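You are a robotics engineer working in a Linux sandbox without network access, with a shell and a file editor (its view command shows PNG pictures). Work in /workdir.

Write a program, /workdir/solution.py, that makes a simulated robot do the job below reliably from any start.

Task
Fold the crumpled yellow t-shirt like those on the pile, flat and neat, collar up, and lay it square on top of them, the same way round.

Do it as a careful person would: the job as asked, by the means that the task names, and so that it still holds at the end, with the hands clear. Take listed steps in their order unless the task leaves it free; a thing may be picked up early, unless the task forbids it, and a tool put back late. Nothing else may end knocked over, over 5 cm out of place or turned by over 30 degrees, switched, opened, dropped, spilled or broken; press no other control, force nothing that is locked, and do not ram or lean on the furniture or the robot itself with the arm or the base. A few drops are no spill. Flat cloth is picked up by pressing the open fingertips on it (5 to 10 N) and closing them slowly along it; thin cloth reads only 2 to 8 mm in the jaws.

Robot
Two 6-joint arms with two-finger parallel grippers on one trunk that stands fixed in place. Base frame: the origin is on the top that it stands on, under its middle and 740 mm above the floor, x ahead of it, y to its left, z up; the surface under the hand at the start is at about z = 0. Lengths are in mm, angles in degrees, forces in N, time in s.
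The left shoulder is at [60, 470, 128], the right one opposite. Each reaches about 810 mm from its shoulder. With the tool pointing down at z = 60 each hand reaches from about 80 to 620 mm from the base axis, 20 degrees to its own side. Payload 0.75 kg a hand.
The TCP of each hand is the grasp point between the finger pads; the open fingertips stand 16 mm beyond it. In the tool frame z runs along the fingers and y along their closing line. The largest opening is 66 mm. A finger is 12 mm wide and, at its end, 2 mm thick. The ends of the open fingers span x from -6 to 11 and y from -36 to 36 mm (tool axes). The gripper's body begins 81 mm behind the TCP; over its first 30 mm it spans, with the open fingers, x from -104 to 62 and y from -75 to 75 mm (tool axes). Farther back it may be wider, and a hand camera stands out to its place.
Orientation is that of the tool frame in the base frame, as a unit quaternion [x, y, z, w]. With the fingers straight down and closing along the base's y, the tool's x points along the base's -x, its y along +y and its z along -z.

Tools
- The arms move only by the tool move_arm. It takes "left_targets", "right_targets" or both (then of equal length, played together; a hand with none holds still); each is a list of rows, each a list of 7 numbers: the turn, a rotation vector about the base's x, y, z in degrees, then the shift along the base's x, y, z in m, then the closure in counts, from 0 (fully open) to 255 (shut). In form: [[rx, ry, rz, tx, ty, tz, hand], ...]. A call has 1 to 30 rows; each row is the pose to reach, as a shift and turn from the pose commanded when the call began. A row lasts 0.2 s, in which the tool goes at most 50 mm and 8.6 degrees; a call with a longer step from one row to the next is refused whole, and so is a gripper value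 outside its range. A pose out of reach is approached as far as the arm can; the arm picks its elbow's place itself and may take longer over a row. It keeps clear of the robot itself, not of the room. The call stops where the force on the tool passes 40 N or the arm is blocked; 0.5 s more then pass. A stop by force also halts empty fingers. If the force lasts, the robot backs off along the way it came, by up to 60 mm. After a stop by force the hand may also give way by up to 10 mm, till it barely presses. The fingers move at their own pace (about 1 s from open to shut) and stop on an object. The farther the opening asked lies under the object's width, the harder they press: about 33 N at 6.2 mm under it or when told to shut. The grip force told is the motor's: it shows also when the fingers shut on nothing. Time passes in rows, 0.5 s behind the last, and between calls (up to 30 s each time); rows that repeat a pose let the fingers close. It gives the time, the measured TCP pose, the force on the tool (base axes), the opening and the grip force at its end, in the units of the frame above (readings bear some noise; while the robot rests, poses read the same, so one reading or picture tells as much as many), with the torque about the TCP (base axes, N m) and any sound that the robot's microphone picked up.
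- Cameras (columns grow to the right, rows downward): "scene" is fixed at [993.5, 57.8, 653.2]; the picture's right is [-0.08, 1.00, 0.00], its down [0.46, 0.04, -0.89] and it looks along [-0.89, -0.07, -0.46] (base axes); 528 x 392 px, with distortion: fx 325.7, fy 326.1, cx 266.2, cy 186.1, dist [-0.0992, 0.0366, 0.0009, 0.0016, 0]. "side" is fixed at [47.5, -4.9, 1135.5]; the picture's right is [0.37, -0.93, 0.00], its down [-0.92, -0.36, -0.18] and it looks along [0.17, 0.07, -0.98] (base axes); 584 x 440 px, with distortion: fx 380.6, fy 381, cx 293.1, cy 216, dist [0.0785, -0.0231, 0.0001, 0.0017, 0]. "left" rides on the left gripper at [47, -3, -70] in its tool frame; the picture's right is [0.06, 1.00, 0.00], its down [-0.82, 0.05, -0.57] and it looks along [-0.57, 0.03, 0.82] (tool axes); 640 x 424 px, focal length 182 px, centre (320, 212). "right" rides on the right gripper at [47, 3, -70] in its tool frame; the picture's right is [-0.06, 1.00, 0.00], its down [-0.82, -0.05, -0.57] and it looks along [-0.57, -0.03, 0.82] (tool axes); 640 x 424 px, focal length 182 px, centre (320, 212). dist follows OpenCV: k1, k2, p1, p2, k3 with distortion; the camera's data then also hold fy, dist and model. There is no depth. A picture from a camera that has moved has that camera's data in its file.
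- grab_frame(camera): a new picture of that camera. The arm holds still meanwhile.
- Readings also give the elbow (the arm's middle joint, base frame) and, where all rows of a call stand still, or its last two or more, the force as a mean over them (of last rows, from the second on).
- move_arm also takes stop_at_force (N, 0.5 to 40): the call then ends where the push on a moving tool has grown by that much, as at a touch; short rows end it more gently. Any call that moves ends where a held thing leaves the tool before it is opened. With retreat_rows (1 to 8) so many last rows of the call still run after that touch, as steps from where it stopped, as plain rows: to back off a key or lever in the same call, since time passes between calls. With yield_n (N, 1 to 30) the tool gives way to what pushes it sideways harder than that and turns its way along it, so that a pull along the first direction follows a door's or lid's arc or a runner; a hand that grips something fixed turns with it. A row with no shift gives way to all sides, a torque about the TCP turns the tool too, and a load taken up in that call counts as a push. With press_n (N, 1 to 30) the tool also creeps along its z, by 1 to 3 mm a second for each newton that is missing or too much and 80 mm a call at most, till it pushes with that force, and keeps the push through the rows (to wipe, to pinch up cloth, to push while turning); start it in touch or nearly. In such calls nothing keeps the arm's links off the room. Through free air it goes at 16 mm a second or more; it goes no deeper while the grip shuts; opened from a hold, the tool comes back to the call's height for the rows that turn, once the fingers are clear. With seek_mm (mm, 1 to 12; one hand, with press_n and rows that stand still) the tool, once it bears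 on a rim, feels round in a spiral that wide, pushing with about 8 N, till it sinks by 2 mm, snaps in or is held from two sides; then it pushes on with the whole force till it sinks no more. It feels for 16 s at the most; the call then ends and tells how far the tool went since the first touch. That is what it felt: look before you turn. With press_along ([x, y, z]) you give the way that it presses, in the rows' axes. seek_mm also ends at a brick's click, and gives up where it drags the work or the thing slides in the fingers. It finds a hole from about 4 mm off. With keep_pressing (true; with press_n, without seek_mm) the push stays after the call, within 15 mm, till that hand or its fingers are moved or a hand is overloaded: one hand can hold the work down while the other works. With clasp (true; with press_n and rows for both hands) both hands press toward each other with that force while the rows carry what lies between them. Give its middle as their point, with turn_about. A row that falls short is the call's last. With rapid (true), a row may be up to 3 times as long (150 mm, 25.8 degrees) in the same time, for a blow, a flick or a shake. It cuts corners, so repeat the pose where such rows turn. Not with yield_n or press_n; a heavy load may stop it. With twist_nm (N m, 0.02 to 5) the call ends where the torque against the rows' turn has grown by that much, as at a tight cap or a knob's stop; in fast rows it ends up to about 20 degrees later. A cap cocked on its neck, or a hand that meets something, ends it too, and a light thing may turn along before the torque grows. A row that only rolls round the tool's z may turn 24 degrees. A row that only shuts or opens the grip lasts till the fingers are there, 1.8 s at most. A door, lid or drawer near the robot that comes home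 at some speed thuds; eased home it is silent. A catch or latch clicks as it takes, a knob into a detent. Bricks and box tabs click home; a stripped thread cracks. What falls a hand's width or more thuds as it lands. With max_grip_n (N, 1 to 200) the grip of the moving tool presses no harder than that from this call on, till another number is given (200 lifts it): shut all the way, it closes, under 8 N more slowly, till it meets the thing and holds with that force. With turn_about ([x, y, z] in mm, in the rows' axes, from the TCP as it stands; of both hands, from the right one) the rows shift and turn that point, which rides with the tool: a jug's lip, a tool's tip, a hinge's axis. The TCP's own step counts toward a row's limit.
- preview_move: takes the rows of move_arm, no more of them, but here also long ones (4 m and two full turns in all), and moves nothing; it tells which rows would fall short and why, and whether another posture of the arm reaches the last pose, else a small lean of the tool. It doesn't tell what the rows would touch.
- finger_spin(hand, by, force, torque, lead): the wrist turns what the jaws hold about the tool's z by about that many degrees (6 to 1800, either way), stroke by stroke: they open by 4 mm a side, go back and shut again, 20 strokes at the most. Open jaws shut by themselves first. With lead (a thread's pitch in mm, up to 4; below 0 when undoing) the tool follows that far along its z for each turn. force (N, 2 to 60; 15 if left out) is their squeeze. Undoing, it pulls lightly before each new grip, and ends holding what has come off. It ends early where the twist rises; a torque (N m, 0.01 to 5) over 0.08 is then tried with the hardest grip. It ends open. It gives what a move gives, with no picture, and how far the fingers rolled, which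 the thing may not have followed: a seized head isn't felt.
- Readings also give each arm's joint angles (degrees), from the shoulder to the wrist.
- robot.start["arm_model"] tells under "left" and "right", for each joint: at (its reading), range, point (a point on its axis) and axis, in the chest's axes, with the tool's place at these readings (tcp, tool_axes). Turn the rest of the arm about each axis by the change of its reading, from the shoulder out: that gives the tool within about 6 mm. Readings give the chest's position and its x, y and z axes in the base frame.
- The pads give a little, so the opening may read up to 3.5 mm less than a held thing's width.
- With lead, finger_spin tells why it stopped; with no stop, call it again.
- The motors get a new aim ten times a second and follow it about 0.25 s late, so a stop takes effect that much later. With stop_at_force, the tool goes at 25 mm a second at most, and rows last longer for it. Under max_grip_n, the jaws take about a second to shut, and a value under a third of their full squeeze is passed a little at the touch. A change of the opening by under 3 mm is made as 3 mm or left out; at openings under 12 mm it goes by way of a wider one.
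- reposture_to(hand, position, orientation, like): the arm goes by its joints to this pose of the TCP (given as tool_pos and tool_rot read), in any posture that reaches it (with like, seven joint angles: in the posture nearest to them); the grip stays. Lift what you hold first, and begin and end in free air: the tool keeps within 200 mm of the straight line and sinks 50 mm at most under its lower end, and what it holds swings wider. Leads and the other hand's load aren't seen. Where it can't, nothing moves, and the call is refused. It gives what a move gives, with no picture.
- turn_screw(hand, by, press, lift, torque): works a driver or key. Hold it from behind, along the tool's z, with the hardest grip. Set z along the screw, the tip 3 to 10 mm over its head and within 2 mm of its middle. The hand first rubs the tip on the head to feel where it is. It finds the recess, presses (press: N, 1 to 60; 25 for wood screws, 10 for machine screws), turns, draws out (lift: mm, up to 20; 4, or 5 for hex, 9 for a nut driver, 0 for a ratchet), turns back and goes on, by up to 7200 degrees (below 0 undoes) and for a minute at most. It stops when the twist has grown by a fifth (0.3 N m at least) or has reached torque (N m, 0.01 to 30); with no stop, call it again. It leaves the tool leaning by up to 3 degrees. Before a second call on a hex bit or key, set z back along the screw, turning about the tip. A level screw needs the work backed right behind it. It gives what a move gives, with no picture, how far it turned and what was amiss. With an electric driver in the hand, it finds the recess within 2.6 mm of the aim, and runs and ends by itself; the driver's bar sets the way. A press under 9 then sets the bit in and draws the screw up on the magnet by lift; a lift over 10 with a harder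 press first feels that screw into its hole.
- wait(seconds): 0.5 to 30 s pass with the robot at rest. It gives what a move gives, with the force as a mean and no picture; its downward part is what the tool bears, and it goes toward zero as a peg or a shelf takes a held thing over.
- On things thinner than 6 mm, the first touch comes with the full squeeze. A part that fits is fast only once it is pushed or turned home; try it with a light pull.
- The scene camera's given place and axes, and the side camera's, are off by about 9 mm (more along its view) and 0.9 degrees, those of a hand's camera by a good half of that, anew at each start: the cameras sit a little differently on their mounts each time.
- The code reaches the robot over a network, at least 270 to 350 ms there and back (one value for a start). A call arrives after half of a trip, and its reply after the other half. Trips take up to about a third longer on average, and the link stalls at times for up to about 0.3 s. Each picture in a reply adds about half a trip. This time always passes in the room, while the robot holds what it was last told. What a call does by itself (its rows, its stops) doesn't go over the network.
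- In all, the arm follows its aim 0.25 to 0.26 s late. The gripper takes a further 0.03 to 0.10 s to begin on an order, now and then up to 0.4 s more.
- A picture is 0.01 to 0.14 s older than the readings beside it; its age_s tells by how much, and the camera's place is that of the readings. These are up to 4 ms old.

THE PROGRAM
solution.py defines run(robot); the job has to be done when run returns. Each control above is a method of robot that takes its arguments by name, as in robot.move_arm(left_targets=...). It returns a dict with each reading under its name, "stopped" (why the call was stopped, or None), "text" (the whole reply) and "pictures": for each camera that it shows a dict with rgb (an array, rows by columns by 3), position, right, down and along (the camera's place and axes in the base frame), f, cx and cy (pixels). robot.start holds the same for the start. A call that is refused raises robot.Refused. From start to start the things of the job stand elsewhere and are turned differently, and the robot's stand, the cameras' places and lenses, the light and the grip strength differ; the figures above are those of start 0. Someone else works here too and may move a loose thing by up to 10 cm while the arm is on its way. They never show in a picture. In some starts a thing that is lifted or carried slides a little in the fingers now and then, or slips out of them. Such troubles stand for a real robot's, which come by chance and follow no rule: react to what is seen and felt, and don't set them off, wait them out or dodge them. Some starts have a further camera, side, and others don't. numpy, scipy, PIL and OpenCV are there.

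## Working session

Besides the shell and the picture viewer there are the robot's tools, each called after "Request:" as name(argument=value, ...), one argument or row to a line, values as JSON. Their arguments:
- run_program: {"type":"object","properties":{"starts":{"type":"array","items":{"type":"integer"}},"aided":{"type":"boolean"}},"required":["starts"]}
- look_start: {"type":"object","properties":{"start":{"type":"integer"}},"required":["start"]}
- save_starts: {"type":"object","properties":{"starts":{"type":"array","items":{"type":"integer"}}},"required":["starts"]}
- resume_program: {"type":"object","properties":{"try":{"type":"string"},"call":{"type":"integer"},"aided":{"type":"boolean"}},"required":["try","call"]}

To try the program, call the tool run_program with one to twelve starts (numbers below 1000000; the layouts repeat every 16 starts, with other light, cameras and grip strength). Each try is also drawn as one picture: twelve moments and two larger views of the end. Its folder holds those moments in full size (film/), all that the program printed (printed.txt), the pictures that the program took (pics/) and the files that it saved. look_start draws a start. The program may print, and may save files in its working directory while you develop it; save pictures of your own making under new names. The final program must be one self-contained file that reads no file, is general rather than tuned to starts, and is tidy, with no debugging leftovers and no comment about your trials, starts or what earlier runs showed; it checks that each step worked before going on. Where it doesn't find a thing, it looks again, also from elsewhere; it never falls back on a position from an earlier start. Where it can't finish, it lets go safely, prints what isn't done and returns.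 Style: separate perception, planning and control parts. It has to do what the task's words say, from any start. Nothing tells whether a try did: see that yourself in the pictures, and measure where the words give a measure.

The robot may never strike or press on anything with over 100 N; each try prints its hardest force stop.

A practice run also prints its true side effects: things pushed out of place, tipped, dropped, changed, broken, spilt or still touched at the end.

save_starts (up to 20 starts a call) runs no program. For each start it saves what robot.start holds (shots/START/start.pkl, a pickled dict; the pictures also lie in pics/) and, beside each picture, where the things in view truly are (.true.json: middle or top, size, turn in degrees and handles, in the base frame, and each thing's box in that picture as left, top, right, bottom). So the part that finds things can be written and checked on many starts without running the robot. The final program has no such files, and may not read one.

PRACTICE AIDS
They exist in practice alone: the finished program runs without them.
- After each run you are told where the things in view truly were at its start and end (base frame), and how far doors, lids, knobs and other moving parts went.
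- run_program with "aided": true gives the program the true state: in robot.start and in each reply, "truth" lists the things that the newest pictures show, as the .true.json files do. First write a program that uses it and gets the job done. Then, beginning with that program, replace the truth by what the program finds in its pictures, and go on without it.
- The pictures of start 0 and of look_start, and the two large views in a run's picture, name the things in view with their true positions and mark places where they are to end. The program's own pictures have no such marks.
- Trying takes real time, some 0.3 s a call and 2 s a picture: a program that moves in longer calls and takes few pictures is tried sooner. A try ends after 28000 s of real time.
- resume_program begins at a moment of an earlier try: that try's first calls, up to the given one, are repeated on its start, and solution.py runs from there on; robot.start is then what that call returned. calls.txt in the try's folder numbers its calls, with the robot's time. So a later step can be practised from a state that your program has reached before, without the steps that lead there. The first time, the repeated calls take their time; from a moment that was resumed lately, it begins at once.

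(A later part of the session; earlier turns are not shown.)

```bash
cd /workdir; wc -l src/*.py; cat src/a_head.py src/b_see.py
```

```text
   64 src/a_head.py
  182 src/b_see.py
  274 src/c_shape.py
  124 src/d_arm.py
  228 src/e_plan.py
  174 src/f_ctl.py
  201 src/g_job.py
 1247 total
"""Folds the crumpled yellow t-shirt and lays it on the pile of folded ones.

The shirt is hung from a corner, opened out between the two hands and draped flat by its hem. Its
sides are tucked under, and the strip is lifted at its middle and laid, doubled, on the pile.
Every stage is checked in a picture, and a shirt that comes out badly is spread and folded anew.

Lengths are in mm and angles in degrees, in the robot's base frame.
"""

from collections import namedtuple
from contextlib import suppress
from functools import partial
from itertools import permutations, zip_longest

import cv2
import numpy as np
from scipy import ndimage
from scipy.optimize import least_squares
from scipy.spatial.distance import cdist
from scipy.spatial.transform import Rotation

LEFT, RIGHT = "left", "right"
HANDS = (LEFT, RIGHT)
SIDE = {LEFT: 1, RIGHT: -1}


class Setback(Exception):
    """A step did not go as planned."""


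def unit(degrees):
    return np.array([np.cos(np.radians(degrees)), np.sin(np.radians(degrees))])


def heading(vector):
    return float(np.degrees(np.arctan2(vector[1], vector[0])))


def wrap(degrees, period=360):
    return (degrees + period / 2) % period - period / 2


def length(vectors):
    return np.linalg.norm(vectors, axis=-1)


class Frame:
    """A place on the table: v runs along the heading axis, u to the left of it."""

    def __init__(self, origin, axis):
        self.origin, self.axis = np.asarray(origin, float), axis
        self.basis = np.array([unit(axis + 90), unit(axis)])

    def at(self, u, v):
        return self.origin + np.stack(np.broadcast_arrays(u, v), axis=-1) @ self.basis

    def local(self, points):
        return (points - self.origin) @ self.basis.T

    def side(self, hand):
        """Sign of u on a hand's side."""
        return np.sign(self.basis[0, 1]) * SIDE[hand]


# ======================================================================================
# Perception: the table as seen from above
# ======================================================================================

CELL = 2.0
GRID_ORIGIN, GRID_SHAPE = np.array([-100.0, -620.0]), (380, 650)
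GRID = GRID_ORIGIN + CELL * np.stack(np.indices(GRID_SHAPE), axis=-1)
BASE_PLATES, PLATE_RADIUS = np.array([[60.0, 470], [60.0, -470]]), 103.0


def disc(radius):
    cells = int(round(radius / CELL))
    return (np.hypot(*np.ogrid[-cells:cells + 1, -cells:cells + 1]) <= cells + 0.3).astype(np.uint8)


def grown(mask, radius):
    return cv2.dilate(mask.astype(np.uint8), disc(radius)) > 0


def shrunk(mask, radius):
    return cv2.erode(mask.astype(np.uint8), disc(radius)) > 0


def area(mask):
    return mask.sum() * CELL ** 2


def distances(mask):
    """How far each cell is from a mask."""
    return CELL * ndimage.distance_transform_edt(~mask)


def largest(mask):
    labels, _ = ndimage.label(mask)
    return labels == 1 + np.argmax(np.bincount(labels.ravel(), minlength=2)[1:])


def filled(points):
    """Mask of the cells inside the convex hull of some points."""
    mask = np.zeros(GRID_SHAPE, np.uint8)
    if len(points):
        cells = np.round((np.asarray(points) - GRID_ORIGIN) / CELL).astype(np.int32)
        cv2.fillConvexPoly(mask, cv2.convexHull(cells[:, ::-1].copy()), 1)
    return mask > 0


def sample(image, points):
    """Values of a top view at points of the table."""
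    cells = (np.asarray(points)[..., :2] - GRID_ORIGIN) / CELL
    return ndimage.map_coordinates(image, np.moveaxis(cells, -1, 0), output=float, order=1, mode="nearest")


def outline(mask):
    """Evenly spaced points round a mask."""
    contours, _ = cv2.findContours(mask.astype(np.uint8), cv2.RETR_EXTERNAL, cv2.CHAIN_APPROX_NONE)
    points = GRID_ORIGIN + CELL * max(contours, key=len)[:, 0, ::-1]
    points = ndimage.gaussian_filter1d(points, 1.0, axis=0, mode="wrap")
    closed = np.r_[points, points[:1]]
    along = np.r_[0, np.cumsum(length(np.diff(closed, axis=0)))]
    return np.transpose([np.interp(np.arange(0, along[-1], CELL), along, column) for column in closed.T])


class Photo:
    """A picture, with a correction (turn, shift) of its camera's stated mounting."""

    def __init__(self, picture):
        self.data = picture
        self.correction = np.zeros(6)

    def position(self):
        return np.asarray(self.data["position"]) + self.correction[3:]

    def project(self, points, correction):
        data = self.data
        axes = Rotation.from_rotvec(correction[:3], degrees=True).apply([data["right"], data["down"], data["along"]])
        seen = (points - np.asarray(data["position"]) - correction[3:]) @ axes.T
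        x, y = np.moveaxis(seen[..., :2] / np.maximum(seen[..., 2:], 1.0), -1, 0)
        k1, k2, p1, p2, k3 = data.get("dist", np.zeros(5))
        r2 = np.minimum(x * x + y * y, 1.5)
        gain = 1 + r2 * (k1 + r2 * (k2 + r2 * k3))
        x, y = x * gain + 2 * p1 * x * y + p2 * (r2 + 2 * x * x), y * gain + p1 * (r2 + 2 * y * y) + 2 * p2 * x * y
        return np.stack([data["cx"] + data["f"] * x, data["cy"] + data.get("fy", data["f"]) * y], axis=-1)

    def laid_out(self, height):
        """The picture laid out on a level plane; black where the camera does not look."""
        pixels = self.project(np.dstack([GRID, np.full(GRID_SHAPE, height)]), self.correction).astype(np.float32)
        return cv2.remap(self.data["rgb"], pixels[..., 0], pixels[..., 1], cv2.INTER_LINEAR).astype(np.float32)

    def calibrate(self):
        """Corrects a fixed camera's mounting until the arms' octagonal base plates appear where they are."""
        marks = np.array([[*centre + (50, -50 * np.sign(centre[1])), 4.0] for centre in BASE_PLATES])
        for reach, step in ((40, 2.0), (5, 0.5)):
            brightness = self.laid_out(4.0).mean(axis=2)
            shifts = [plate_shift(brightness, centre, reach, step) for centre in BASE_PLATES]
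            found = [index for index, shift in enumerate(shifts) if shift is not None]
            if not found:
                return
            pixels = self.project(np.array([marks[index] + (*shifts[index], 0) for index in found]), self.correction)
            self.correction = least_squares(
                lambda trial: np.r_[3 * (self.project(marks[found], trial) - pixels).ravel(),
                                    trial / (0.55, 0.55, 0.55, 5, 5, 9)], self.correction).x


def plate_shift(brightness, centre, reach, step):
    """How far from its place a dark base plate appears, or None if too little of it shows."""
    sides = np.array([unit(-np.sign(centre[1]) * angle) for angle in (0, 45, 90, 135)])
    normals = np.repeat(sides, 12, axis=0)
    offsets = np.tile(np.linspace(-33, 33, 12), len(sides))[:, None]
    edge = centre + PLATE_RADIUS * normals + offsets * (normals[:, ::-1] * (1, -1))
    span = np.arange(-reach, reach + step, step)
    shifts = np.stack(np.meshgrid(span, span), axis=-1).reshape(-1, 1, 2)
    outer, inner = (sample(brightness, edge + shifts + gap * normals) for gap in (2.5, -2.5))
    contrast = np.clip((outer - inner) / (outer + inner + 1), -0.1, 0.6) * (inner > 12)
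    best = np.argmax(contrast.sum(axis=1))
    clear_sides = (contrast[best].reshape(len(sides), -1) > 0.1).sum(axis=1) >= 4
    return shifts[best, 0] if clear_sides.sum() >= 2 else None


class TopView:
    """Colours of a photo laid out at a height, measured against the table's so that the light does not matter."""

    TABLE_MIDDLE = filled([(180, -140), (610, -140), (610, 520), (180, 520)])

    def __init__(self, photo, height):
        self.rgb = photo.laid_out(height)
        self.seen = shrunk(self.rgb.sum(axis=2) > 0, 4)
        logs = np.log(cv2.GaussianBlur(self.rgb, (0, 0), 0.7) + 4)
        features = np.dstack([logs[..., 0] - logs[..., 1], logs[..., 2] - logs[..., 1], logs[..., 1]])
        table = features[self.seen & self.TABLE_MIDDLE]
        if not len(table):
            raise Setback("the table is not in view")
        table = table[(table[:, 1] > np.percentile(table[:, 1], 75) - 0.3)
                      & (table[:, 2] > np.percentile(table[:, 2], 75) - 0.6)]
        red, blue, self.light = np.moveaxis(features - np.median(table, axis=0), -1, 0)
        seed = self.seen & (blue < -0.5) & (red < -0.26 * blue) & (red > -0.15)
        self.yellow = self.seen & grown(shrunk(seed, 2), 6) & (blue < -0.33) & (red < 0.06 - 0.3 * blue)
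        self.wood = self.seen & (np.abs(red) < 0.08) & (np.abs(blue) < 0.13)
        self.red = self.seen & (red > 0.3) & (red > -0.7 * blue)
        self.blue = self.seen & (red < -0.22) & (blue > 0.05) & (self.light > -0.5)
        self.green = self.seen & (red < -0.08) & (blue < 0.02) & (self.light < -0.25)
        self.dark = self.seen & (self.light < -0.4) & (blue > 0.0) & (red < 0.1) & ~self.blue

    def fabric(self, colour):
        """The plain fabric of the largest shirt of a colour, on both sides of its print."""
        plain = getattr(self, colour)
        core = shrunk(plain, 2)
        return plain & largest(grown(core | shrunk(self.blue, 2) & grown(core, 12), 12))

    def garment(self, colour):
        """That shirt with its print."""
        fabric = self.fabric(colour)
        cool = shrunk(self.blue | self.green, 2) & filled(GRID[fabric])
        printed = grown(cool | shrunk(self.red, 2) & grown(cool, 50), 10) & shrunk(filled(GRID[fabric]), 2)
        return largest(ndimage.binary_fill_holes(shrunk(grown(fabric | printed, 2), 2)))


class Room:
    """What the hands must keep off: the wall behind the table and the things that stand on the table."""

    WALL_HEIGHT, THING_HEIGHT = 240.0, 100.0

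    def __init__(self, view=None):
        self.obstacles = []
        if view is None:
            return
        x = GRID[..., 0]
        table = filled(GRID[largest(shrunk(view.wood & (view.light > -0.7), 6))])
        shades = np.median(view.light[:, table.any(axis=0)], axis=1)
        wall = x[np.argmin(np.gradient(shades) * (x[:, 0] > x[table].max() - 50)), 0]
        things = table & ~view.wood & ~view.dark & ~grown(view.garment("yellow"), 14) & ~grown(view.garment("red"), 30)
        things = grown(shrunk(things & (x > PLATE_RADIUS + BASE_PLATES[0, 0]), 16), 16)
        self.obstacles = [(distances(mask), height)
                          for mask, height in ((x > wall, self.WALL_HEIGHT), (things, self.THING_HEIGHT)) if mask.any()]

    def distance(self, points):
        """How far points are from the nearest obstacle."""
        nearest = np.full(points.shape[:-1], np.inf)
        for aside, height in self.obstacles:
            nearest = np.minimum(nearest, np.hypot(sample(aside, points), np.maximum(points[..., 2] - height, 0)))
        return nearest
```

```bash
cd /workdir; cat src/c_shape.py src/d_arm.py
```

```text
# ======================================================================================
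# Perception: shirts
# ======================================================================================

# The shirt's pattern: u runs across from its middle line, v along from its hem.
HALF_WIDTH, SHIRT_LENGTH, COLLAR_PEAK = 156.0, 424.0, 50.0


def neckline(u):
    """How far the pattern's top edge lies beyond the collar's two peaks."""
    return np.where(np.abs(u) < COLLAR_PEAK, 12 * ((u / COLLAR_PEAK) ** 2 - 1), -0.55 * (np.abs(u) - COLLAR_PEAK))


class Spot:
    """A place on the cloth's edge, the heading into the cloth, and the share of a disc round it that is cloth."""

    def __init__(self, place, inward, share=0.5):
        self.place, self.inward, self.share = np.asarray(place, float), inward, share

    def inset(self, depth):
        return self.place + depth * unit(self.inward)


class Shirt:
    """A shirt's shape in a top view."""

    CORNER_RADIUS = 32

    def __init__(self, view, colour):
        self.view, self.mask = view, view.garment(colour)
        if area(self.mask) < 8000:
            raise Setback(f"the {colour} shirt is not in view")
        self.points, self.border = GRID[self.mask], outline(self.mask)

    def corner_at(self, place):
        near = self.points[length(self.points - place) < self.CORNER_RADIUS]
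        return Spot(place, heading(near.mean(axis=0) - place), len(near) / disc(self.CORNER_RADIUS).sum())

    def corners(self):
        """The tips of the outline."""
        kernel = disc(self.CORNER_RADIUS).astype(np.float32)
        share = sample(cv2.filter2D(self.mask.astype(np.float32), -1, kernel / kernel.sum()), self.border)
        tips = (share == ndimage.minimum_filter1d(share, 31, mode="wrap")) & (share < max(0.42, share.min() + 0.02))
        return [self.corner_at(place) for place in self.border[tips]]

    def corners_off_collar(self):
        """The tips without the collar's peaks, between which the outline dips as the neckline does."""
        corners, outside = self.corners(), distances(self.mask)
        peaks = [first for first, second in permutations(corners, 2)
                 if abs(length(first.place - second.place) - 2 * COLLAR_PEAK) < 14
                 and 4 < sample(outside, [(first.place + second.place) / 2])[0] < 16]
        return [corner for corner in corners if corner not in peaks]

    def cut(self, frame, axis, where):
        local = frame.local(self.points)
        line = local[np.abs(local[:, 1 - axis] - where) <= 4, axis]
        if len(line) < 6:
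            raise Setback("the shirt is not where it was laid")
        return np.percentile(line, [0.5, 99.5]) + (-1, 1)

    def sides(self, frame, v):
        """Least and greatest u of the cloth at a v."""
        return self.cut(frame, 0, v)

    def ends(self, frame, u):
        """Least and greatest v of the cloth at a u."""
        return self.cut(frame, 1, u)

    def bulge(self, frame, first, last):
        """How far the cloth's sides stray from straight lines over a stretch of v."""
        places = np.linspace(first, last, 20)
        sides = np.array([self.sides(frame, v) for v in places])
        return np.abs(sides - np.vander(places, 2) @ np.polyfit(places, sides, 1)).max()

    def squared(self, frame, first, last):
        """The frame set along the middle of the cloth's sides over a stretch of v, and on its near end."""
        places = np.linspace(first, last, 12)
        for _ in range(2):
            slope, offset = np.polyfit(places, [self.sides(frame, v).mean() for v in places], 1)
            frame = Frame(frame.at(offset, 0), frame.axis + np.degrees(np.arctan(slope)))
        return Frame(frame.at(0, np.median([self.ends(frame, u)[0] for u in range(-45, 46, 15)])), frame.axis)

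    def band(self):
        """The blue band at the foot of the print."""
        return largest(shrunk(self.view.blue & self.mask, 2))

    def collar_heading(self):
        """Heading from the print's blue band past its green mountain to the collar; None if they do not show."""
        band = self.band()
        if area(band) < 300:
            return None
        points, mountain = GRID[band], self.view.green & self.mask & grown(band, 40)
        across = np.linalg.eigh(np.cov(points.T))[1][:, 0]
        ahead = GRID[mountain if mountain.any() else self.mask].mean(axis=0) - points.mean(axis=0)
        return heading(across * np.sign(across @ ahead))

    def shows_print(self):
        return area(shrunk((self.view.red | self.view.blue | self.view.green) & shrunk(self.mask, 6), 2)) > 600

    def neck(self, frame, side=0):
        """Where the neckline fits the cloth's far end: midway between the collar's peaks, or the peak on one side."""
        border, places = frame.local(self.border), np.arange(-170.0, 171, 2)
        border = border[border[:, 1] > border[:, 1].max() - 110]
        far = np.array([border[np.abs(border[:, 0] - u) < 1.5, 1].max(initial=-999) for u in places])
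        fits = []
        for middle in places[np.abs(places) < 50]:
            near = np.abs(places - middle - 54 * side) <= (44 if side else 72)
            u = places[near] - middle
            for slope in np.linspace(-0.3, 0.3, 21):
                rest = far[near] - neckline(u) - slope * (u - side * COLLAR_PEAK)
                level = np.median(rest)
                fits.append((np.minimum(np.abs(rest - level), 8).mean(), middle + side * COLLAR_PEAK, level))
        misfit, u, v = min(fits)
        if misfit > 3.4:
            raise Setback("the collar does not show at the shirt's far end")
        return np.array([u, v])

    def is_hem(self, first, second):
        """Whether the edge between two points, the first on the left, is straight and has a row of stitches."""
        half = length(first - second) / 2
        frame = Frame((first + second) / 2, heading(first - second) - 90)
        across, depths = np.linspace(30 - half, half - 30, 40), np.arange(-30.0, 70)
        across = across[sample(grown(self.view.dark, 8).astype(np.float32), frame.at(across, 5)) < 0.5]
        cloth = sample(self.mask.astype(np.float32), frame.at(across[:, None], depths)) > 0.5
        if len(across) < 20 or cloth[:, 50:].mean() < 0.95 or cloth[:, :10].mean() > 0.05:
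            return False
        edge = depths[np.argmax(cloth, axis=1)]
        smooth = np.polyval(np.polyfit(across, edge, 2), across)
        shades = sample(self.view.light, frame.at(across[:, None], smooth[:, None] + np.arange(4, 31)))
        shades = np.median(shades, axis=0)
        stitches = max(min(shades[:row - 2].max(), shades[row + 5:].max()) - shades[row] for row in range(5, 13))
        return np.percentile(np.abs(edge - smooth), 95) < 3.5 and stitches > 0.02

    def hem(self):
        """The two corners of the hem, or None."""
        pairs = [(first, second) for first, second in permutations(self.corners(), 2)
                 if 278 < length(first.place - second.place) < 335 and self.is_hem(first.place, second.place)]
        return min(pairs, key=lambda pair: pair[0].share + pair[1].share, default=None)

    def far_corners(self, frame):
        local = frame.local(self.points)
        far = local[:, 1] > local[:, 1].max() - 110
        return [self.corner_at(self.points[far][np.argmax(local[far] @ (side, 1))]) for side in (-1, 1)]

    def rolled_hem(self, frame):
        """The far corners of a shirt draped from the frame's origin, if it ends straight and body-wide; or None."""
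        if frame.local(self.points)[:, 1].max() < 265:
            return None
        sides = np.array([self.sides(frame, v) for v in (150, 200, 250)])
        if np.abs(np.ptp(sides, axis=1) - 2 * HALF_WIDTH + 12).max() > 36:
            return None
        ends = [self.ends(frame, sides.mean() + u)[1] for u in (-100, 0, 100)]
        return self.far_corners(frame) if min(ends) > 265 and np.ptp(ends) < 55 else None


class Packet:
    """A folded shirt on the pile: its frame lies in its middle and points to its collar."""

    def __init__(self, shirt, top):
        self.shirt, self.top = shirt, top
        axis = shirt.collar_heading()
        if axis is None:
            raise Setback("the print does not show on top of the pile")
        frame = Frame(shirt.points.mean(axis=0), axis)
        reach = 0.3 * np.ptp(frame.local(shirt.points)[:, 1])
        frame = shirt.squared(frame, -reach, reach)
        low, high = np.percentile(frame.local(shirt.points), [0.2, 99.8], axis=0)
        self.frame, self.size = Frame(frame.at(*(low + high) / 2), frame.axis), high - low + CELL
        self.fill = area(shirt.mask) / np.prod(self.size)
        self.band_length = np.ptp(frame.local(GRID[shirt.band()])[:, 0])

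    def covers(self, place, margin):
        return bool(np.all(np.abs(self.frame.local(place)) < self.size / 2 + margin))


def top_of_pile(overview, closeup, colour):
    """The packet of a colour, from a fixed camera that shows some of it and a hand's camera right above it.

    The hand's camera is turned, and the packet raised, until the fabric's edges agree in both pictures."""
    far, near = TopView(overview, 0.0), TopView(closeup, 0.0).fabric(colour)
    edge = far.fabric(colour)
    edge = GRID[grown(edge, 2) & ~shrunk(edge, 2) & shrunk(far.seen, 8)]
    if area(near) < 8000 or not len(edge):
        raise Setback(f"the {colour} shirt does not show on the pile")
    outside = cv2.GaussianBlur(distances(near) - distances(~near), (0, 0), 1)
    eye, lens = overview.position(), closeup.position()

    def misfit(guess):
        points = eye + (np.c_[edge, np.zeros(len(edge))] - eye) * (1 - guess[3] / eye[2])
        rays = Rotation.from_rotvec(guess[:3], degrees=True).inv().apply(points - lens)
        return np.r_[sample(outside, lens - rays * lens[2] / rays[:, 2:]), guess[:3]]

    fit = least_squares(misfit, np.zeros(4), x_scale=(1, 1, 1, 10))
    fit = least_squares(misfit, fit.x, x_scale=(1, 1, 1, 10), loss="soft_l1", f_scale=2)
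    if np.median(np.abs(fit.fun)) > 4:
        raise Setback(f"the two pictures of the {colour} shirt do not agree")
    closeup.correction[:3] = fit.x[:3]
    # The outline lies about half a folded shirt's thickness under the top.
    return Packet(Shirt(TopView(closeup, fit.x[3] + 4), colour), top=fit.x[3] + 14)


def open_fingertips(rgb):
    """Pixels of the left and the right fingertip in a hand's picture of the yellow shirt."""
    rgb = cv2.GaussianBlur(rgb.astype(np.float32), (0, 0), 1)
    most, least = rgb.max(axis=2), rgb.min(axis=2)
    middle = rgb.shape[1] // 2
    cloth = np.percentile(most[160:215, middle - 40:middle + 40], 75)
    grey = (most < 0.5 * cloth) & (most - least < 0.12 * cloth)
    tips = []
    for side in (-1, 1):
        finger = np.zeros_like(grey)
        finger[140:240, middle + side * 70 - 45:middle + side * 70 + 45] = True
        finger = grown(largest(shrunk(finger & grey, 4)), 4)
        if finger.sum() < 300:
            return None
        finger &= most < np.percentile(most[finger], 75) + 0.1 * cloth
        rows, columns = np.nonzero(grown(largest(shrunk(finger, 2)), 2))
        foremost = np.argsort(rows + side * columns)[:12]
        tips.append((columns[foremost].mean(), rows[foremost].mean()))
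    return np.array(tips)


def band_edge(rgb, side):
    """How far from midway between the open fingertips, towards one side of the picture, the print's blue band begins.

    None if it does not show."""
    tips = open_fingertips(rgb)
    if tips is None:
        return None
    across, places = np.diff(tips, axis=0)[0] / (OPEN + 2), np.arange(-30, 32, 0.5)
    found = []
    for ahead in range(-2, 15):
        pixels = tips.mean(axis=0) + side * places[:, None] * across + ahead * across[::-1] * (-1, 1)
        red, _, blue = (ndimage.map_coordinates(colour, pixels.T[::-1], output=float, order=1)
                        for colour in np.moveaxis(rgb, -1, 0))
        hue = ndimage.gaussian_filter1d((blue - red) / (blue + red + 1), 1.5)
        yellow, bluest = np.median(hue[:30]), np.max(hue * (blue > 0.3 * red.max()) - (blue <= 0.3 * red.max()))
        edge = np.argmax(hue > (yellow + bluest) / 2)
        if edge > 6 and bluest > yellow + 0.25 and blue[edge:edge + 10].min() > 0.25 * red.max():
            found.append((ahead, places[edge]))
    return np.polyfit(*np.transpose(found[:8]), 1)[1] if len(found) >= 5 else None


class Eyes:
    """Takes the pictures. A fixed camera is calibrated by its first one."""

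    def __init__(self, robot):
        self.robot = robot
        self.fixed = [name for name in ("side", "scene") if name in robot.start["pictures"]]
        self.corrections = {}

    def photo(self, name):
        photo = Photo(self.robot.grab_frame(camera=name)["pictures"][name])
        if name in self.corrections:
            photo.correction = self.corrections[name]
        elif name in self.fixed:
            photo.calibrate()
            self.corrections[name] = photo.correction
        return photo

    def search(self, colour, height):
        """The first photo that shows a shirt of a colour, and the shirt in it."""
        for name in (*self.fixed, *HANDS):
            try:
                photo = self.photo(name)
                return photo, Shirt(TopView(photo, height), colour)
            except Setback:
                continue
        raise Setback(f"no camera shows the {colour} shirt")

    def shirt(self, height=4.0):
        return self.search("yellow", height)[1]


# ======================================================================================
# Planning: how the arms can stand
# ======================================================================================
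# A hand's state is (x, y, z, yaw, lean x, lean y, opening): the place of its fingertips, the
# heading across which they close, and how far and which way they are swung out of the vertical.

PLACE, YAW, LEAN, OPENING = slice(0, 3), 3, slice(4, 6), 6
SHOULDER = {LEFT: np.array([60.0, 470, 128]), RIGHT: np.array([60.0, -470, 128])}
UPPER_ARM, FOREARM, WRIST_TO_TCP, WRIST_REACH = 306.0, 300.0, 200.0, 594.0
TIP, OPEN, POST_RADIUS = 16.0, 66.0, 18.0
# Balls (x, y, z, radius) that cover a gripper, in its tool frame.
HAND_BALLS = np.array([[0, 0, -12, 22], [0, 0, -55, 36], [0, 42, -100, 38], [0, -42, -100, 38],
                       [-70, 0, -102, 33], [30, 0, -95, 36], [0, 0, -150, 42], [0, 0, -200, 45.0]])
BALL_RADII = np.r_[HAND_BALLS[:, 3], [38.0] * 6]
MARGIN = 20.0
LEAN_CHANGES = np.array([(x, y) for x in range(-90, 91, 5) for y in range(-90, 91, 5) if np.hypot(x, y) <= 90])


def bearing(hand, point):
    """Heading from a hand's shoulder to a point."""
    return heading(np.asarray(point)[:2] - SHOULDER[hand][:2])


def tip_offset(axes, opening):
    """From the TCP to the middle of the fingertips, at the height of their lowest edge."""
    offset = TIP * axes[..., 2] + 2.5 * axes[..., 0]
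    offset[..., 2] -= 8.5 * np.abs(axes[..., 2, 0]) + opening / 2 * np.abs(axes[..., 2, 1])
    return offset


def attitude(axes, near):
    """Yaw, near a heading, and lean of a hand with these tool axes."""
    lean = heading([-axes[2, 2], length(axes[:2, 2])]) * unit(heading(axes[:, 2]))
    closing = Rotation.from_rotvec([-lean[1], lean[0], 0], degrees=True).apply(axes[:, 1])
    return near + wrap(heading(closing) - 90 - near), lean


def turned(hand, state, yaw=0.0, pitch=0.0, roll=0.0):
    """Yaw and lean of a hand that is turned from a state: about the vertical, about the level line across
    which it closes (the finger on its +y side goes up), and about its closing line (it tilts farther)."""
    turn = Rotation.from_euler("ZXY", [state[YAW] + yaw, pitch, -roll], degrees=True)
    turn = turn * Rotation.from_euler("z", -state[YAW], degrees=True)
    return attitude((turn * Stances(hand, state).rotation[0]).as_matrix(), state[YAW])


class Stances:
    """Poses of one arm for a number of hand states."""

    def __init__(self, hand, states):
        self.states = states = np.atleast_2d(states)
        swing = Rotation.from_rotvec(np.c_[states[:, 5], -states[:, 4], np.zeros(len(states))], degrees=True)
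        self.rotation = swing * Rotation.from_euler("ZY", np.c_[states[:, YAW], [180] * len(states)], degrees=True)
        axes = self.rotation.as_matrix()
        fingers = axes[..., 2]
        self.tcp = states[:, PLACE] - tip_offset(axes, states[:, OPENING])
        wrist = self.tcp - WRIST_TO_TCP * fingers - SHOULDER[hand]
        span, out = length(wrist), length(wrist[:, :2])
        stoop = np.arctan2(out, wrist[:, 2]) - np.arccos(
            np.clip((UPPER_ARM ** 2 + span ** 2 - FOREARM ** 2) / (2 * UPPER_ARM * span), -1, 1))
        ahead = wrist[:, :2] / out[:, None]
        elbow = UPPER_ARM * np.c_[ahead * np.sin(stoop)[:, None], np.cos(stoop)]
        forearm = (wrist - elbow) / FOREARM
        under = np.c_[ahead * forearm[:, 2:], -(ahead * forearm[:, :2]).sum(1)]
        along, down, aside = ((fingers * axis).sum(1) for axis in (forearm, under, np.cross(forearm, under)))
        self.reachable = ((span <= WRIST_REACH) & (out > 90) & (ahead[:, 0] > -0.15) & (stoop < np.radians(78))
                          & (along > np.cos(np.radians(118))) & (down + 0.5 * np.abs(aside) > 0.08))
        gripper = self.tcp[:, None] + np.einsum("nij,bj->nbi", axes, HAND_BALLS[:, :3])
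        self.balls = np.concatenate([gripper, SHOULDER[hand] + np.linspace(elbow, wrist, 6, False, axis=1)], axis=1)

    def clear(self, room):
        """Which of them keep off the table and the room, and in front of the camera post."""
        from_post = np.hypot(np.maximum(self.balls[..., 0], 0), self.balls[..., 1])
        return (((from_post - BALL_RADII).min(1) > POST_RADIUS + MARGIN)
                & ((room.distance(self.balls) - BALL_RADII).min(1) > MARGIN)
                & ((self.balls[:, 1:, 2] - BALL_RADII[1:]).min(1) > 6))


def gaps(first, second):
    """Least gap between two arms, for each pairing of their sets of balls."""
    distances = cdist(first.reshape(-1, 3), second.reshape(-1, 3)).reshape(*first.shape[:2], *second.shape[:2])
    return (distances - BALL_RADII[:, None, None] - BALL_RADII).min(axis=(1, 3))


def cheapest(offers, resting, room):
    """Of the offered {hand: (states, costs)}, the cheapest that the arms can take together."""
    balls = {hand: Stances(hand, state).balls for hand, state in resting.items()}
    costs, states = {hand: np.zeros(1) for hand in resting}, {}
    for hand, (offered, cost) in offers.items():
        stances = Stances(hand, offered)
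        good = np.nonzero(stances.reachable & stances.clear(room))[0]
        if not len(good):
            raise Setback(f"the {hand} hand cannot reach {np.round(offered[0, PLACE])}")
        good = good[np.argsort(cost[good])]
        balls[hand], costs[hand], states[hand] = stances.balls[good], cost[good], offered[good]
    for count in (1, 40, 200):
        total = costs[LEFT][:count, None] + costs[RIGHT][:count]
        total[gaps(balls[LEFT][:count], balls[RIGHT][:count]) < MARGIN] = np.inf
        if np.isfinite(total.min()):
            best = dict(zip(HANDS, np.unravel_index(np.argmin(total), total.shape)))
            return {hand: states[hand][best[hand]] for hand in offers}
    raise Setback("the hands would get in each other's way")


def leaning(wanted, before, resting, room):
    """The wanted states, leaned as far as reach and clearance demand."""
    offers = {}
    for hand, state in wanted.items():
        states = np.tile(state, (len(LEAN_CHANGES), 1))
        states[:, LEAN] += LEAN_CHANGES
        offers[hand] = states, length(LEAN_CHANGES) ** 2 + 3 * length(states[:, LEAN] - before[hand][LEAN])
    return cheapest(offers, resting, room)


def pinch_offers(hand, point, closing, opening, strictness, tilt):
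    """States in which both fingertips touch down at a point, near a closing heading and a tilt, with their costs."""
    ahead = bearing(hand, point)
    yaws, tilts = (grid.ravel() for grid in np.meshgrid(closing - 90 + np.arange(0, 360, 5), np.arange(-28, 53, 4)))
    yaws = ahead + wrap(yaws - ahead)
    states = np.c_[np.tile(point, (len(yaws), 1)), yaws, tilts[:, None] * unit(yaws).T, [opening] * len(yaws)]
    costs = strictness * wrap(yaws + 90 - closing, 180) ** 2 + (tilts - tilt) ** 2 + 0.12 * (yaws - ahead) ** 2
    within = np.abs(yaws - ahead) <= 120
    return states[within], costs[within]
```

```bash
cd /workdir; cat src/e_plan.py
```

```text
# ======================================================================================
# Planning: where to take the shirt and how to move it
# ======================================================================================

class Goal:
    """A waypoint of one hand's fingertips; what is left out stays as it is."""

    def __init__(self, place=(None,) * 3, yaw=None, lean=(None,) * 2, opening=None, rows=1):
        self.values = [*place, yaw, *lean, opening]
        self.rows = rows

    def after(self, state, trim):
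        """The state at this waypoint; the trim is added to the place that it gives."""
        return np.array([old if new is None else new + extra
                         for old, new, extra in zip_longest(state, self.values, trim, fillvalue=0)], float)


# A pinch: how far inside the edge, how wide, how far under the surface it aims, the least thickness that
# it should catch, how much its direction matters, how much farther in it is tried the next time, and
# how far each hand is best tilted.
Pinch = namedtuple("Pinch", "inset opening depth least strictness creep tilts", defaults=[{LEFT: 0, RIGHT: 0}])
HEAP_PINCH = Pinch(inset=8, opening=30, depth=3, least=0.7, strictness=1.0, creep=10)
CORNER_PINCH = Pinch(inset=12, opening=34, depth=3, least=0.7, strictness=0.6, creep=10)
PILE_PINCH = Pinch(inset=30, opening=30, depth=-5, least=0.7, strictness=0.3, creep=8)
HEM_PINCH = Pinch(inset=0, opening=34, depth=5, least=0.7, strictness=0.2, creep=6)
FOLD_PINCH = Pinch(inset=20, opening=44, depth=5, least=2.6, strictness=2.0, creep=0)
CREASE_PINCH = Pinch(inset=0, opening=66, depth=9, least=0.7, strictness=20.0, creep=0, tilts={LEFT: 42.5, RIGHT: 28})

# A drape: the hands end on the frame's origin, coming from so far along it, with so much cloth hanging.
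Drape = namedtuple("Drape", "frame travel hang landing")
OPENING_DRAPE = Drape(Frame((495, 115), 180), travel=337, hang=338, landing=14)

PARK = {LEFT: (300, 540, 220), RIGHT: (300, -540, 220)}
TABLE_MIDDLE = np.array([320.0, 100])
STRETCH, TUCK_LEAN, FLARE, ROLL_IN = 18.0, 25.0, 18.0, 8.0
STRIP_THICKNESS = 4.5
BAND_TO_CREASE, FIRST_TOUCH, FLAP_HOLD, LEAST_SPAN, LIFT, TAUT = 31.0, 13.0, 53.0, 56.0, 15.0, 3.0
# Routes of the crease over the pile: way to go, height, and the hands' pitch and roll. The doubled strip
# hangs before the pile, comes down on it from the collar's end on, and has its ridge brushed down.
HANGING = [(255, 228, 35, 7)]
LANDING = [[(252, 195, 30, 7)], [(212, 180, 22, 7)], [(135, 117, 8, 3)], [(57, 54, -5, 0)], [(42, 42, -8, 0), (23, 20, -10, 0)]]
PEELING = [(50, 64, -5, 0), (125, 145, 8, 3), (185, 228, 28, 7), *HANGING]
BRUSHING = [(10, 23, -12, 0), (-11, 26, -15, 0), (-11, 80, -15, 0), (130, 130, 0, 0)]


def flat_drape(pile):
    """The drape that lays the shirt out for folding: beside the pile, its collar away from the robot."""
    hem = np.array([106, np.clip(pile.shirt.points[:, 1].max() + HALF_WIDTH + 50, 20, 110)])
    return Drape(Frame(hem, heading((527, 135) - hem)), travel=432, hang=410, landing=8)


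def lookout_path(place):
    """To where the right hand's camera looks down on a place."""
    return [Goal((place[0] + 15, place[1], 340), 0, (-15, 0), OPEN)]


def corners_to_hang_by(shirt, turn_over):
    """Sharp corners on the left come first; those on the right turn the shirt over."""
    if turn_over:
        return sorted(shirt.corners(), key=lambda corner: corner.place[1])
    return sorted(shirt.corners(), key=lambda corner: corner.share + 0.0012 * length(corner.place - SHOULDER[LEFT][:2]))


def corners_to_unstack_by(shirt, pile):
    """The corners of a shirt on the pile; the shoulder on the left comes first."""
    return sorted(shirt.corners(), key=lambda corner: -pile.frame.local(corner.place)[1] - 0.7 * corner.place[1])


def corners_to_open_by(shirt, hold):
    """The corners far from where the shirt hung. That on the collar's side comes first, for it is the other sleeve."""
    collar = shirt.collar_heading()
    pull = np.zeros(2) if collar is None else 0.6 * unit(collar)
    corners = [corner for corner in shirt.corners() if length(corner.place - hold) > 400]
    return sorted(corners, key=lambda corner: -length(corner.place - hold) - corner.place @ pull)


def corners_to_change_to(shirt, holds):
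    """(hand, corner) for the corners that hung low; sharp ones far from the other hand's hold come first."""
    merits = {}
    for corner in shirt.corners_off_collar():
        depth = OPENING_DRAPE.frame.local(corner.place)[1]
        for hand, other in permutations(HANDS) if depth > 130 else ():
            merits[hand, corner] = length(corner.place - holds[other]) + 0.3 * depth - 500 * corner.share
    return sorted(merits, key=merits.get, reverse=True)


def hem_spots(hem):
    """Where each hand takes the hem."""
    left, right = sorted(hem, key=lambda corner: -corner.place[1])
    inward = heading(left.place - right.place) - 90
    inward += 180 * (unit(inward) @ (unit(left.inward) + unit(right.inward)) < 0)
    return {LEFT: Spot(left.inset(16), inward), RIGHT: Spot(right.inset(16), inward)}


def hanging_paths(start):
    """The left hand lets the shirt hang free, then lays it in a line across the table."""
    top = np.array([370, -10, 570])
    rise = [Goal(start + (0, 0, 20)), Goal((*(0.6 * start + 0.4 * top)[:2], 280), bearing(LEFT, start), (0, 0)),
            Goal(top, bearing(LEFT, top))]
    return rise, [Goal((370, -15, 510)), Goal((350, 260, 280), -45), Goal((335, 480, 80)), Goal((330, 540, 25))]


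def draping_paths(drape, states, span, yaws=None):
    """Both hands raise the cloth between them, then lower it while they move away from where it lands."""
    frame, top = drape.frame, drape.hang + 55
    left, right = states[LEFT][:2], states[RIGHT][:2]
    turn = wrap(frame.axis + 90 - heading(left - right), 180)
    halfway = Frame(((left + right) / 2 + frame.at(0, drape.travel)) / 2, frame.axis - turn / 2)
    rise, fall = {}, {}
    for hand in HANDS:
        u = frame.side(hand) * span / 2
        yaw = yaws[hand] if yaws else 0.8 * bearing(hand, frame.at(u, drape.travel / 2))
        rise[hand] = [Goal((*halfway.at(0.96 * u, 0), 0.68 * top), (yaw + states[hand][YAW]) / 2, (0, 0)),
                      Goal((*frame.at(u, drape.travel), top), yaw)]
        fall[hand] = [Goal((*frame.at(u, share * drape.travel), height))
                      for share, height in ((1, drape.hang + 15), (0.8, 0.9 * drape.hang), (0.12, 60), (0, drape.landing))]
    return rise, fall


def flat_frame(shirt, bed):
    """The frame of a shirt that lies flat: from the middle of its hem to that of its collar."""
    frame = shirt.squared(bed, 30, 120)
    hem, neck = frame.at(shirt.sides(frame, 45).mean(), 0), bed.at(*shirt.neck(bed))
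    if length(neck - hem) < SHIRT_LENGTH - 50 or abs(np.ptp(shirt.sides(frame, 100)) - 2 * HALF_WIDTH) > 35:
        raise Setback("the shirt does not lie flat")
    return Frame(hem, heading(neck - hem))


def fold_line(shirt, frame, side, half_width, first):
    """For tucking one side under: the spots that the hands take, where they end, and the way to the middle."""
    far, near = np.sort(side * shirt.sides(frame, 45))
    neck = side * shirt.neck(frame, side)[0] - COLLAR_PEAK
    if first:
        at_hem, start = (near + far) / 2 + half_width + ROLL_IN / 2, 0
        at_shoulder = shoulder_end = neck + half_width + ROLL_IN
    else:
        at_hem, start = (near - HALF_WIDTH + far + 3 * half_width + ROLL_IN / 2) / 2, shirt.ends(frame, -50 * side)[0]
        full_width = np.min(side * shirt.sides(frame, 340)) + 2 * half_width + ROLL_IN
        at_shoulder = neck + half_width + np.clip((full_width - neck - half_width) / 2, 0, 7)
        shoulder_end = max(at_shoulder, full_width)
    hem = frame.at(side * at_hem, shirt.ends(frame, side * at_hem)[0])
    shoulder = frame.at(side * at_shoulder, shirt.ends(frame, side * at_shoulder)[1])
    along = frame.at(side * shoulder_end, SHIRT_LENGTH) - frame.at(side * at_hem, 0)
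    line = Frame(frame.at(side * at_hem, start), heading(along))
    reach = SHIRT_LENGTH + neckline(half_width + ROLL_IN * first) + STRETCH
    spots = {RIGHT: Spot(hem, line.axis), LEFT: Spot(shoulder, line.axis + 180)}
    ends = {RIGHT: line.at(0, FOLD_PINCH.inset), LEFT: line.at(0, reach - FOLD_PINCH.inset)}
    return spots, ends, -side * line.basis[0]


def tucking_paths(ends, inward, states):
    """The fold line is lifted until the flap hangs, then brought back low, so that the flap is left underneath."""
    lift, lay = {}, {}
    for hand, end in ends.items():
        lift[hand] = [Goal((*end + inset * inward, height)) for inset, height in ((25, 55), (100, 125), (185, 165))]
        lay[hand] = [Goal((*end + inset * inward, height), lean=states[hand][LEAN] + share * TUCK_LEAN * inward)
                     for inset, height, share in ((190, 118, 0), (135, 108, 0), (95, 44, 0.5), (36, 38, 1), (0, 8, 1))]
    return lift, lay


def strip_flaws(shirt, frame, pile):
    """What may be amiss once both sides are tucked under, each as a share of what is allowed."""
    neck = shirt.neck(frame)
    at_hem, at_shoulders = (np.ptp(shirt.sides(frame, v)) + FLARE - pile.size[0] for v in (40, neck[1] - 80))
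    return {"the strip is not as wide as it should be": max(abs(at_hem - 2) / 17, abs(at_shoulders) / 13),
            "the strip's sides are not straight": shirt.bulge(frame, 25, neck[1] - 50) / 10,
            "the collar is not in the strip's middle": abs(neck[0] - 3) / 14}


def crease_spots(shirt, frame, pile):
    """Where the hands take the strip: far enough in to hold its flaps, and a pile's length from the collar."""
    v = shirt.neck(frame)[1] - pile.size[1] - 9
    sides = shirt.sides(frame, v)
    half = max(np.ptp(sides) / 2 - FLAP_HOLD, LEAST_SPAN / 2)
    return {hand: Spot(frame.at(sides.mean() + SIDE[hand] * half, v), frame.axis - 90 * SIDE[hand]) for hand in HANDS}


def pressing_path(aim, floor, outward):
    """A hand that rests on the strip lifts clear, comes down at the aim and smooths the cloth outward as it presses."""
    return [Goal((None, None, floor + 32), rows=2), Goal(), Goal((*aim, None)), Goal(), Goal((None, None, floor + 2), rows=2),
            Goal((*aim + TAUT * outward, floor - CREASE_PINCH.depth)), Goal()]


def carrying_paths(route, bed, top, grip, axis):
    """Paths of the strip's crease, taken in the grip's states from a strip along the axis, to the bed's origin.

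    The hands keep their places and attitudes towards each other, but for pulling the crease taut."""
    held = Frame((grip[LEFT][:2] + grip[RIGHT][:2]) / 2, axis)
    paths = {}
    for hand, state in grip.items():
        u, v = held.local(state[:2]) + (TAUT * SIDE[hand], 0)
        paths[hand] = [Goal((*bed.at(u, v + to_go), top + state[2] - LIFT + height),
                            *turned(hand, state, wrap(bed.axis - axis), SIDE[hand] * pitch, roll))
                       for to_go, height, pitch, roll in route]
    return paths


def better_bed(bed, shirt, pile):
    """The bed turned and shifted so that the shirt's collar end will come down on the pile's; None if it has."""
    aside = np.mean([shirt.sides(pile.frame, v) for v in (45, 55, 65)])
    beyond = np.median([shirt.ends(pile.frame, aside + u)[1] for u in range(-40, 41, 10)]) - pile.size[1] / 2
    if abs(aside) < 9 and abs(beyond) < 11:
        return None
    return Frame(bed.at(0, -0.8 * np.clip(beyond, -18, 18)), bed.axis - 0.8 * np.clip(heading([pile.size[1], aside]), -9, 9))


def packet_flaws(packet, pile):
    """What may be amiss with the folded shirt on the pile, each as a share of what is allowed."""
    shirt, frame, end = packet.shirt, packet.frame, packet.size[1] / 2
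    neck = shirt.neck(frame)
    sides = np.abs([shirt.sides(pile.frame, v) for v in (-70, 0, 65)]) - pile.size[0] / 2
    ends = np.abs(np.percentile(pile.frame.local(shirt.points)[:, 1], [0.2, 99.8])) - pile.size[1] / 2
    return {"the shirt is not the pile's size": np.abs(packet.size - pile.size - 7).max() / 18,
            "the shirt's edges are off the pile's": np.abs(np.r_[sides.ravel(), ends] - 3).max() / 18,
            "the shirt lies askew": abs(wrap(frame.axis - pile.frame.axis)) / 6,
            "the shirt is not square": (pile.fill - packet.fill) / 0.07,
            "the shirt is not smooth": (pile.band_length - packet.band_length) / 9,
            "a part of the shirt sticks out": max(shirt.bulge(frame, 25 - end, end - 40), end - neck[1]) / 10,
            "the collar is not in the middle": abs(neck[0]) / 15}


def lowering_paths(places):
    """Whatever hangs from the hands is carried to the middle of the table and lowered there."""
    shift = TABLE_MIDDLE - np.mean(list(places.values()), axis=0)[:2]
    return {hand: [Goal((None, None, max(place[2], 420))), Goal((*place[:2] + shift, None)), Goal((None, None, 50))]
            for hand, place in places.items()}
```

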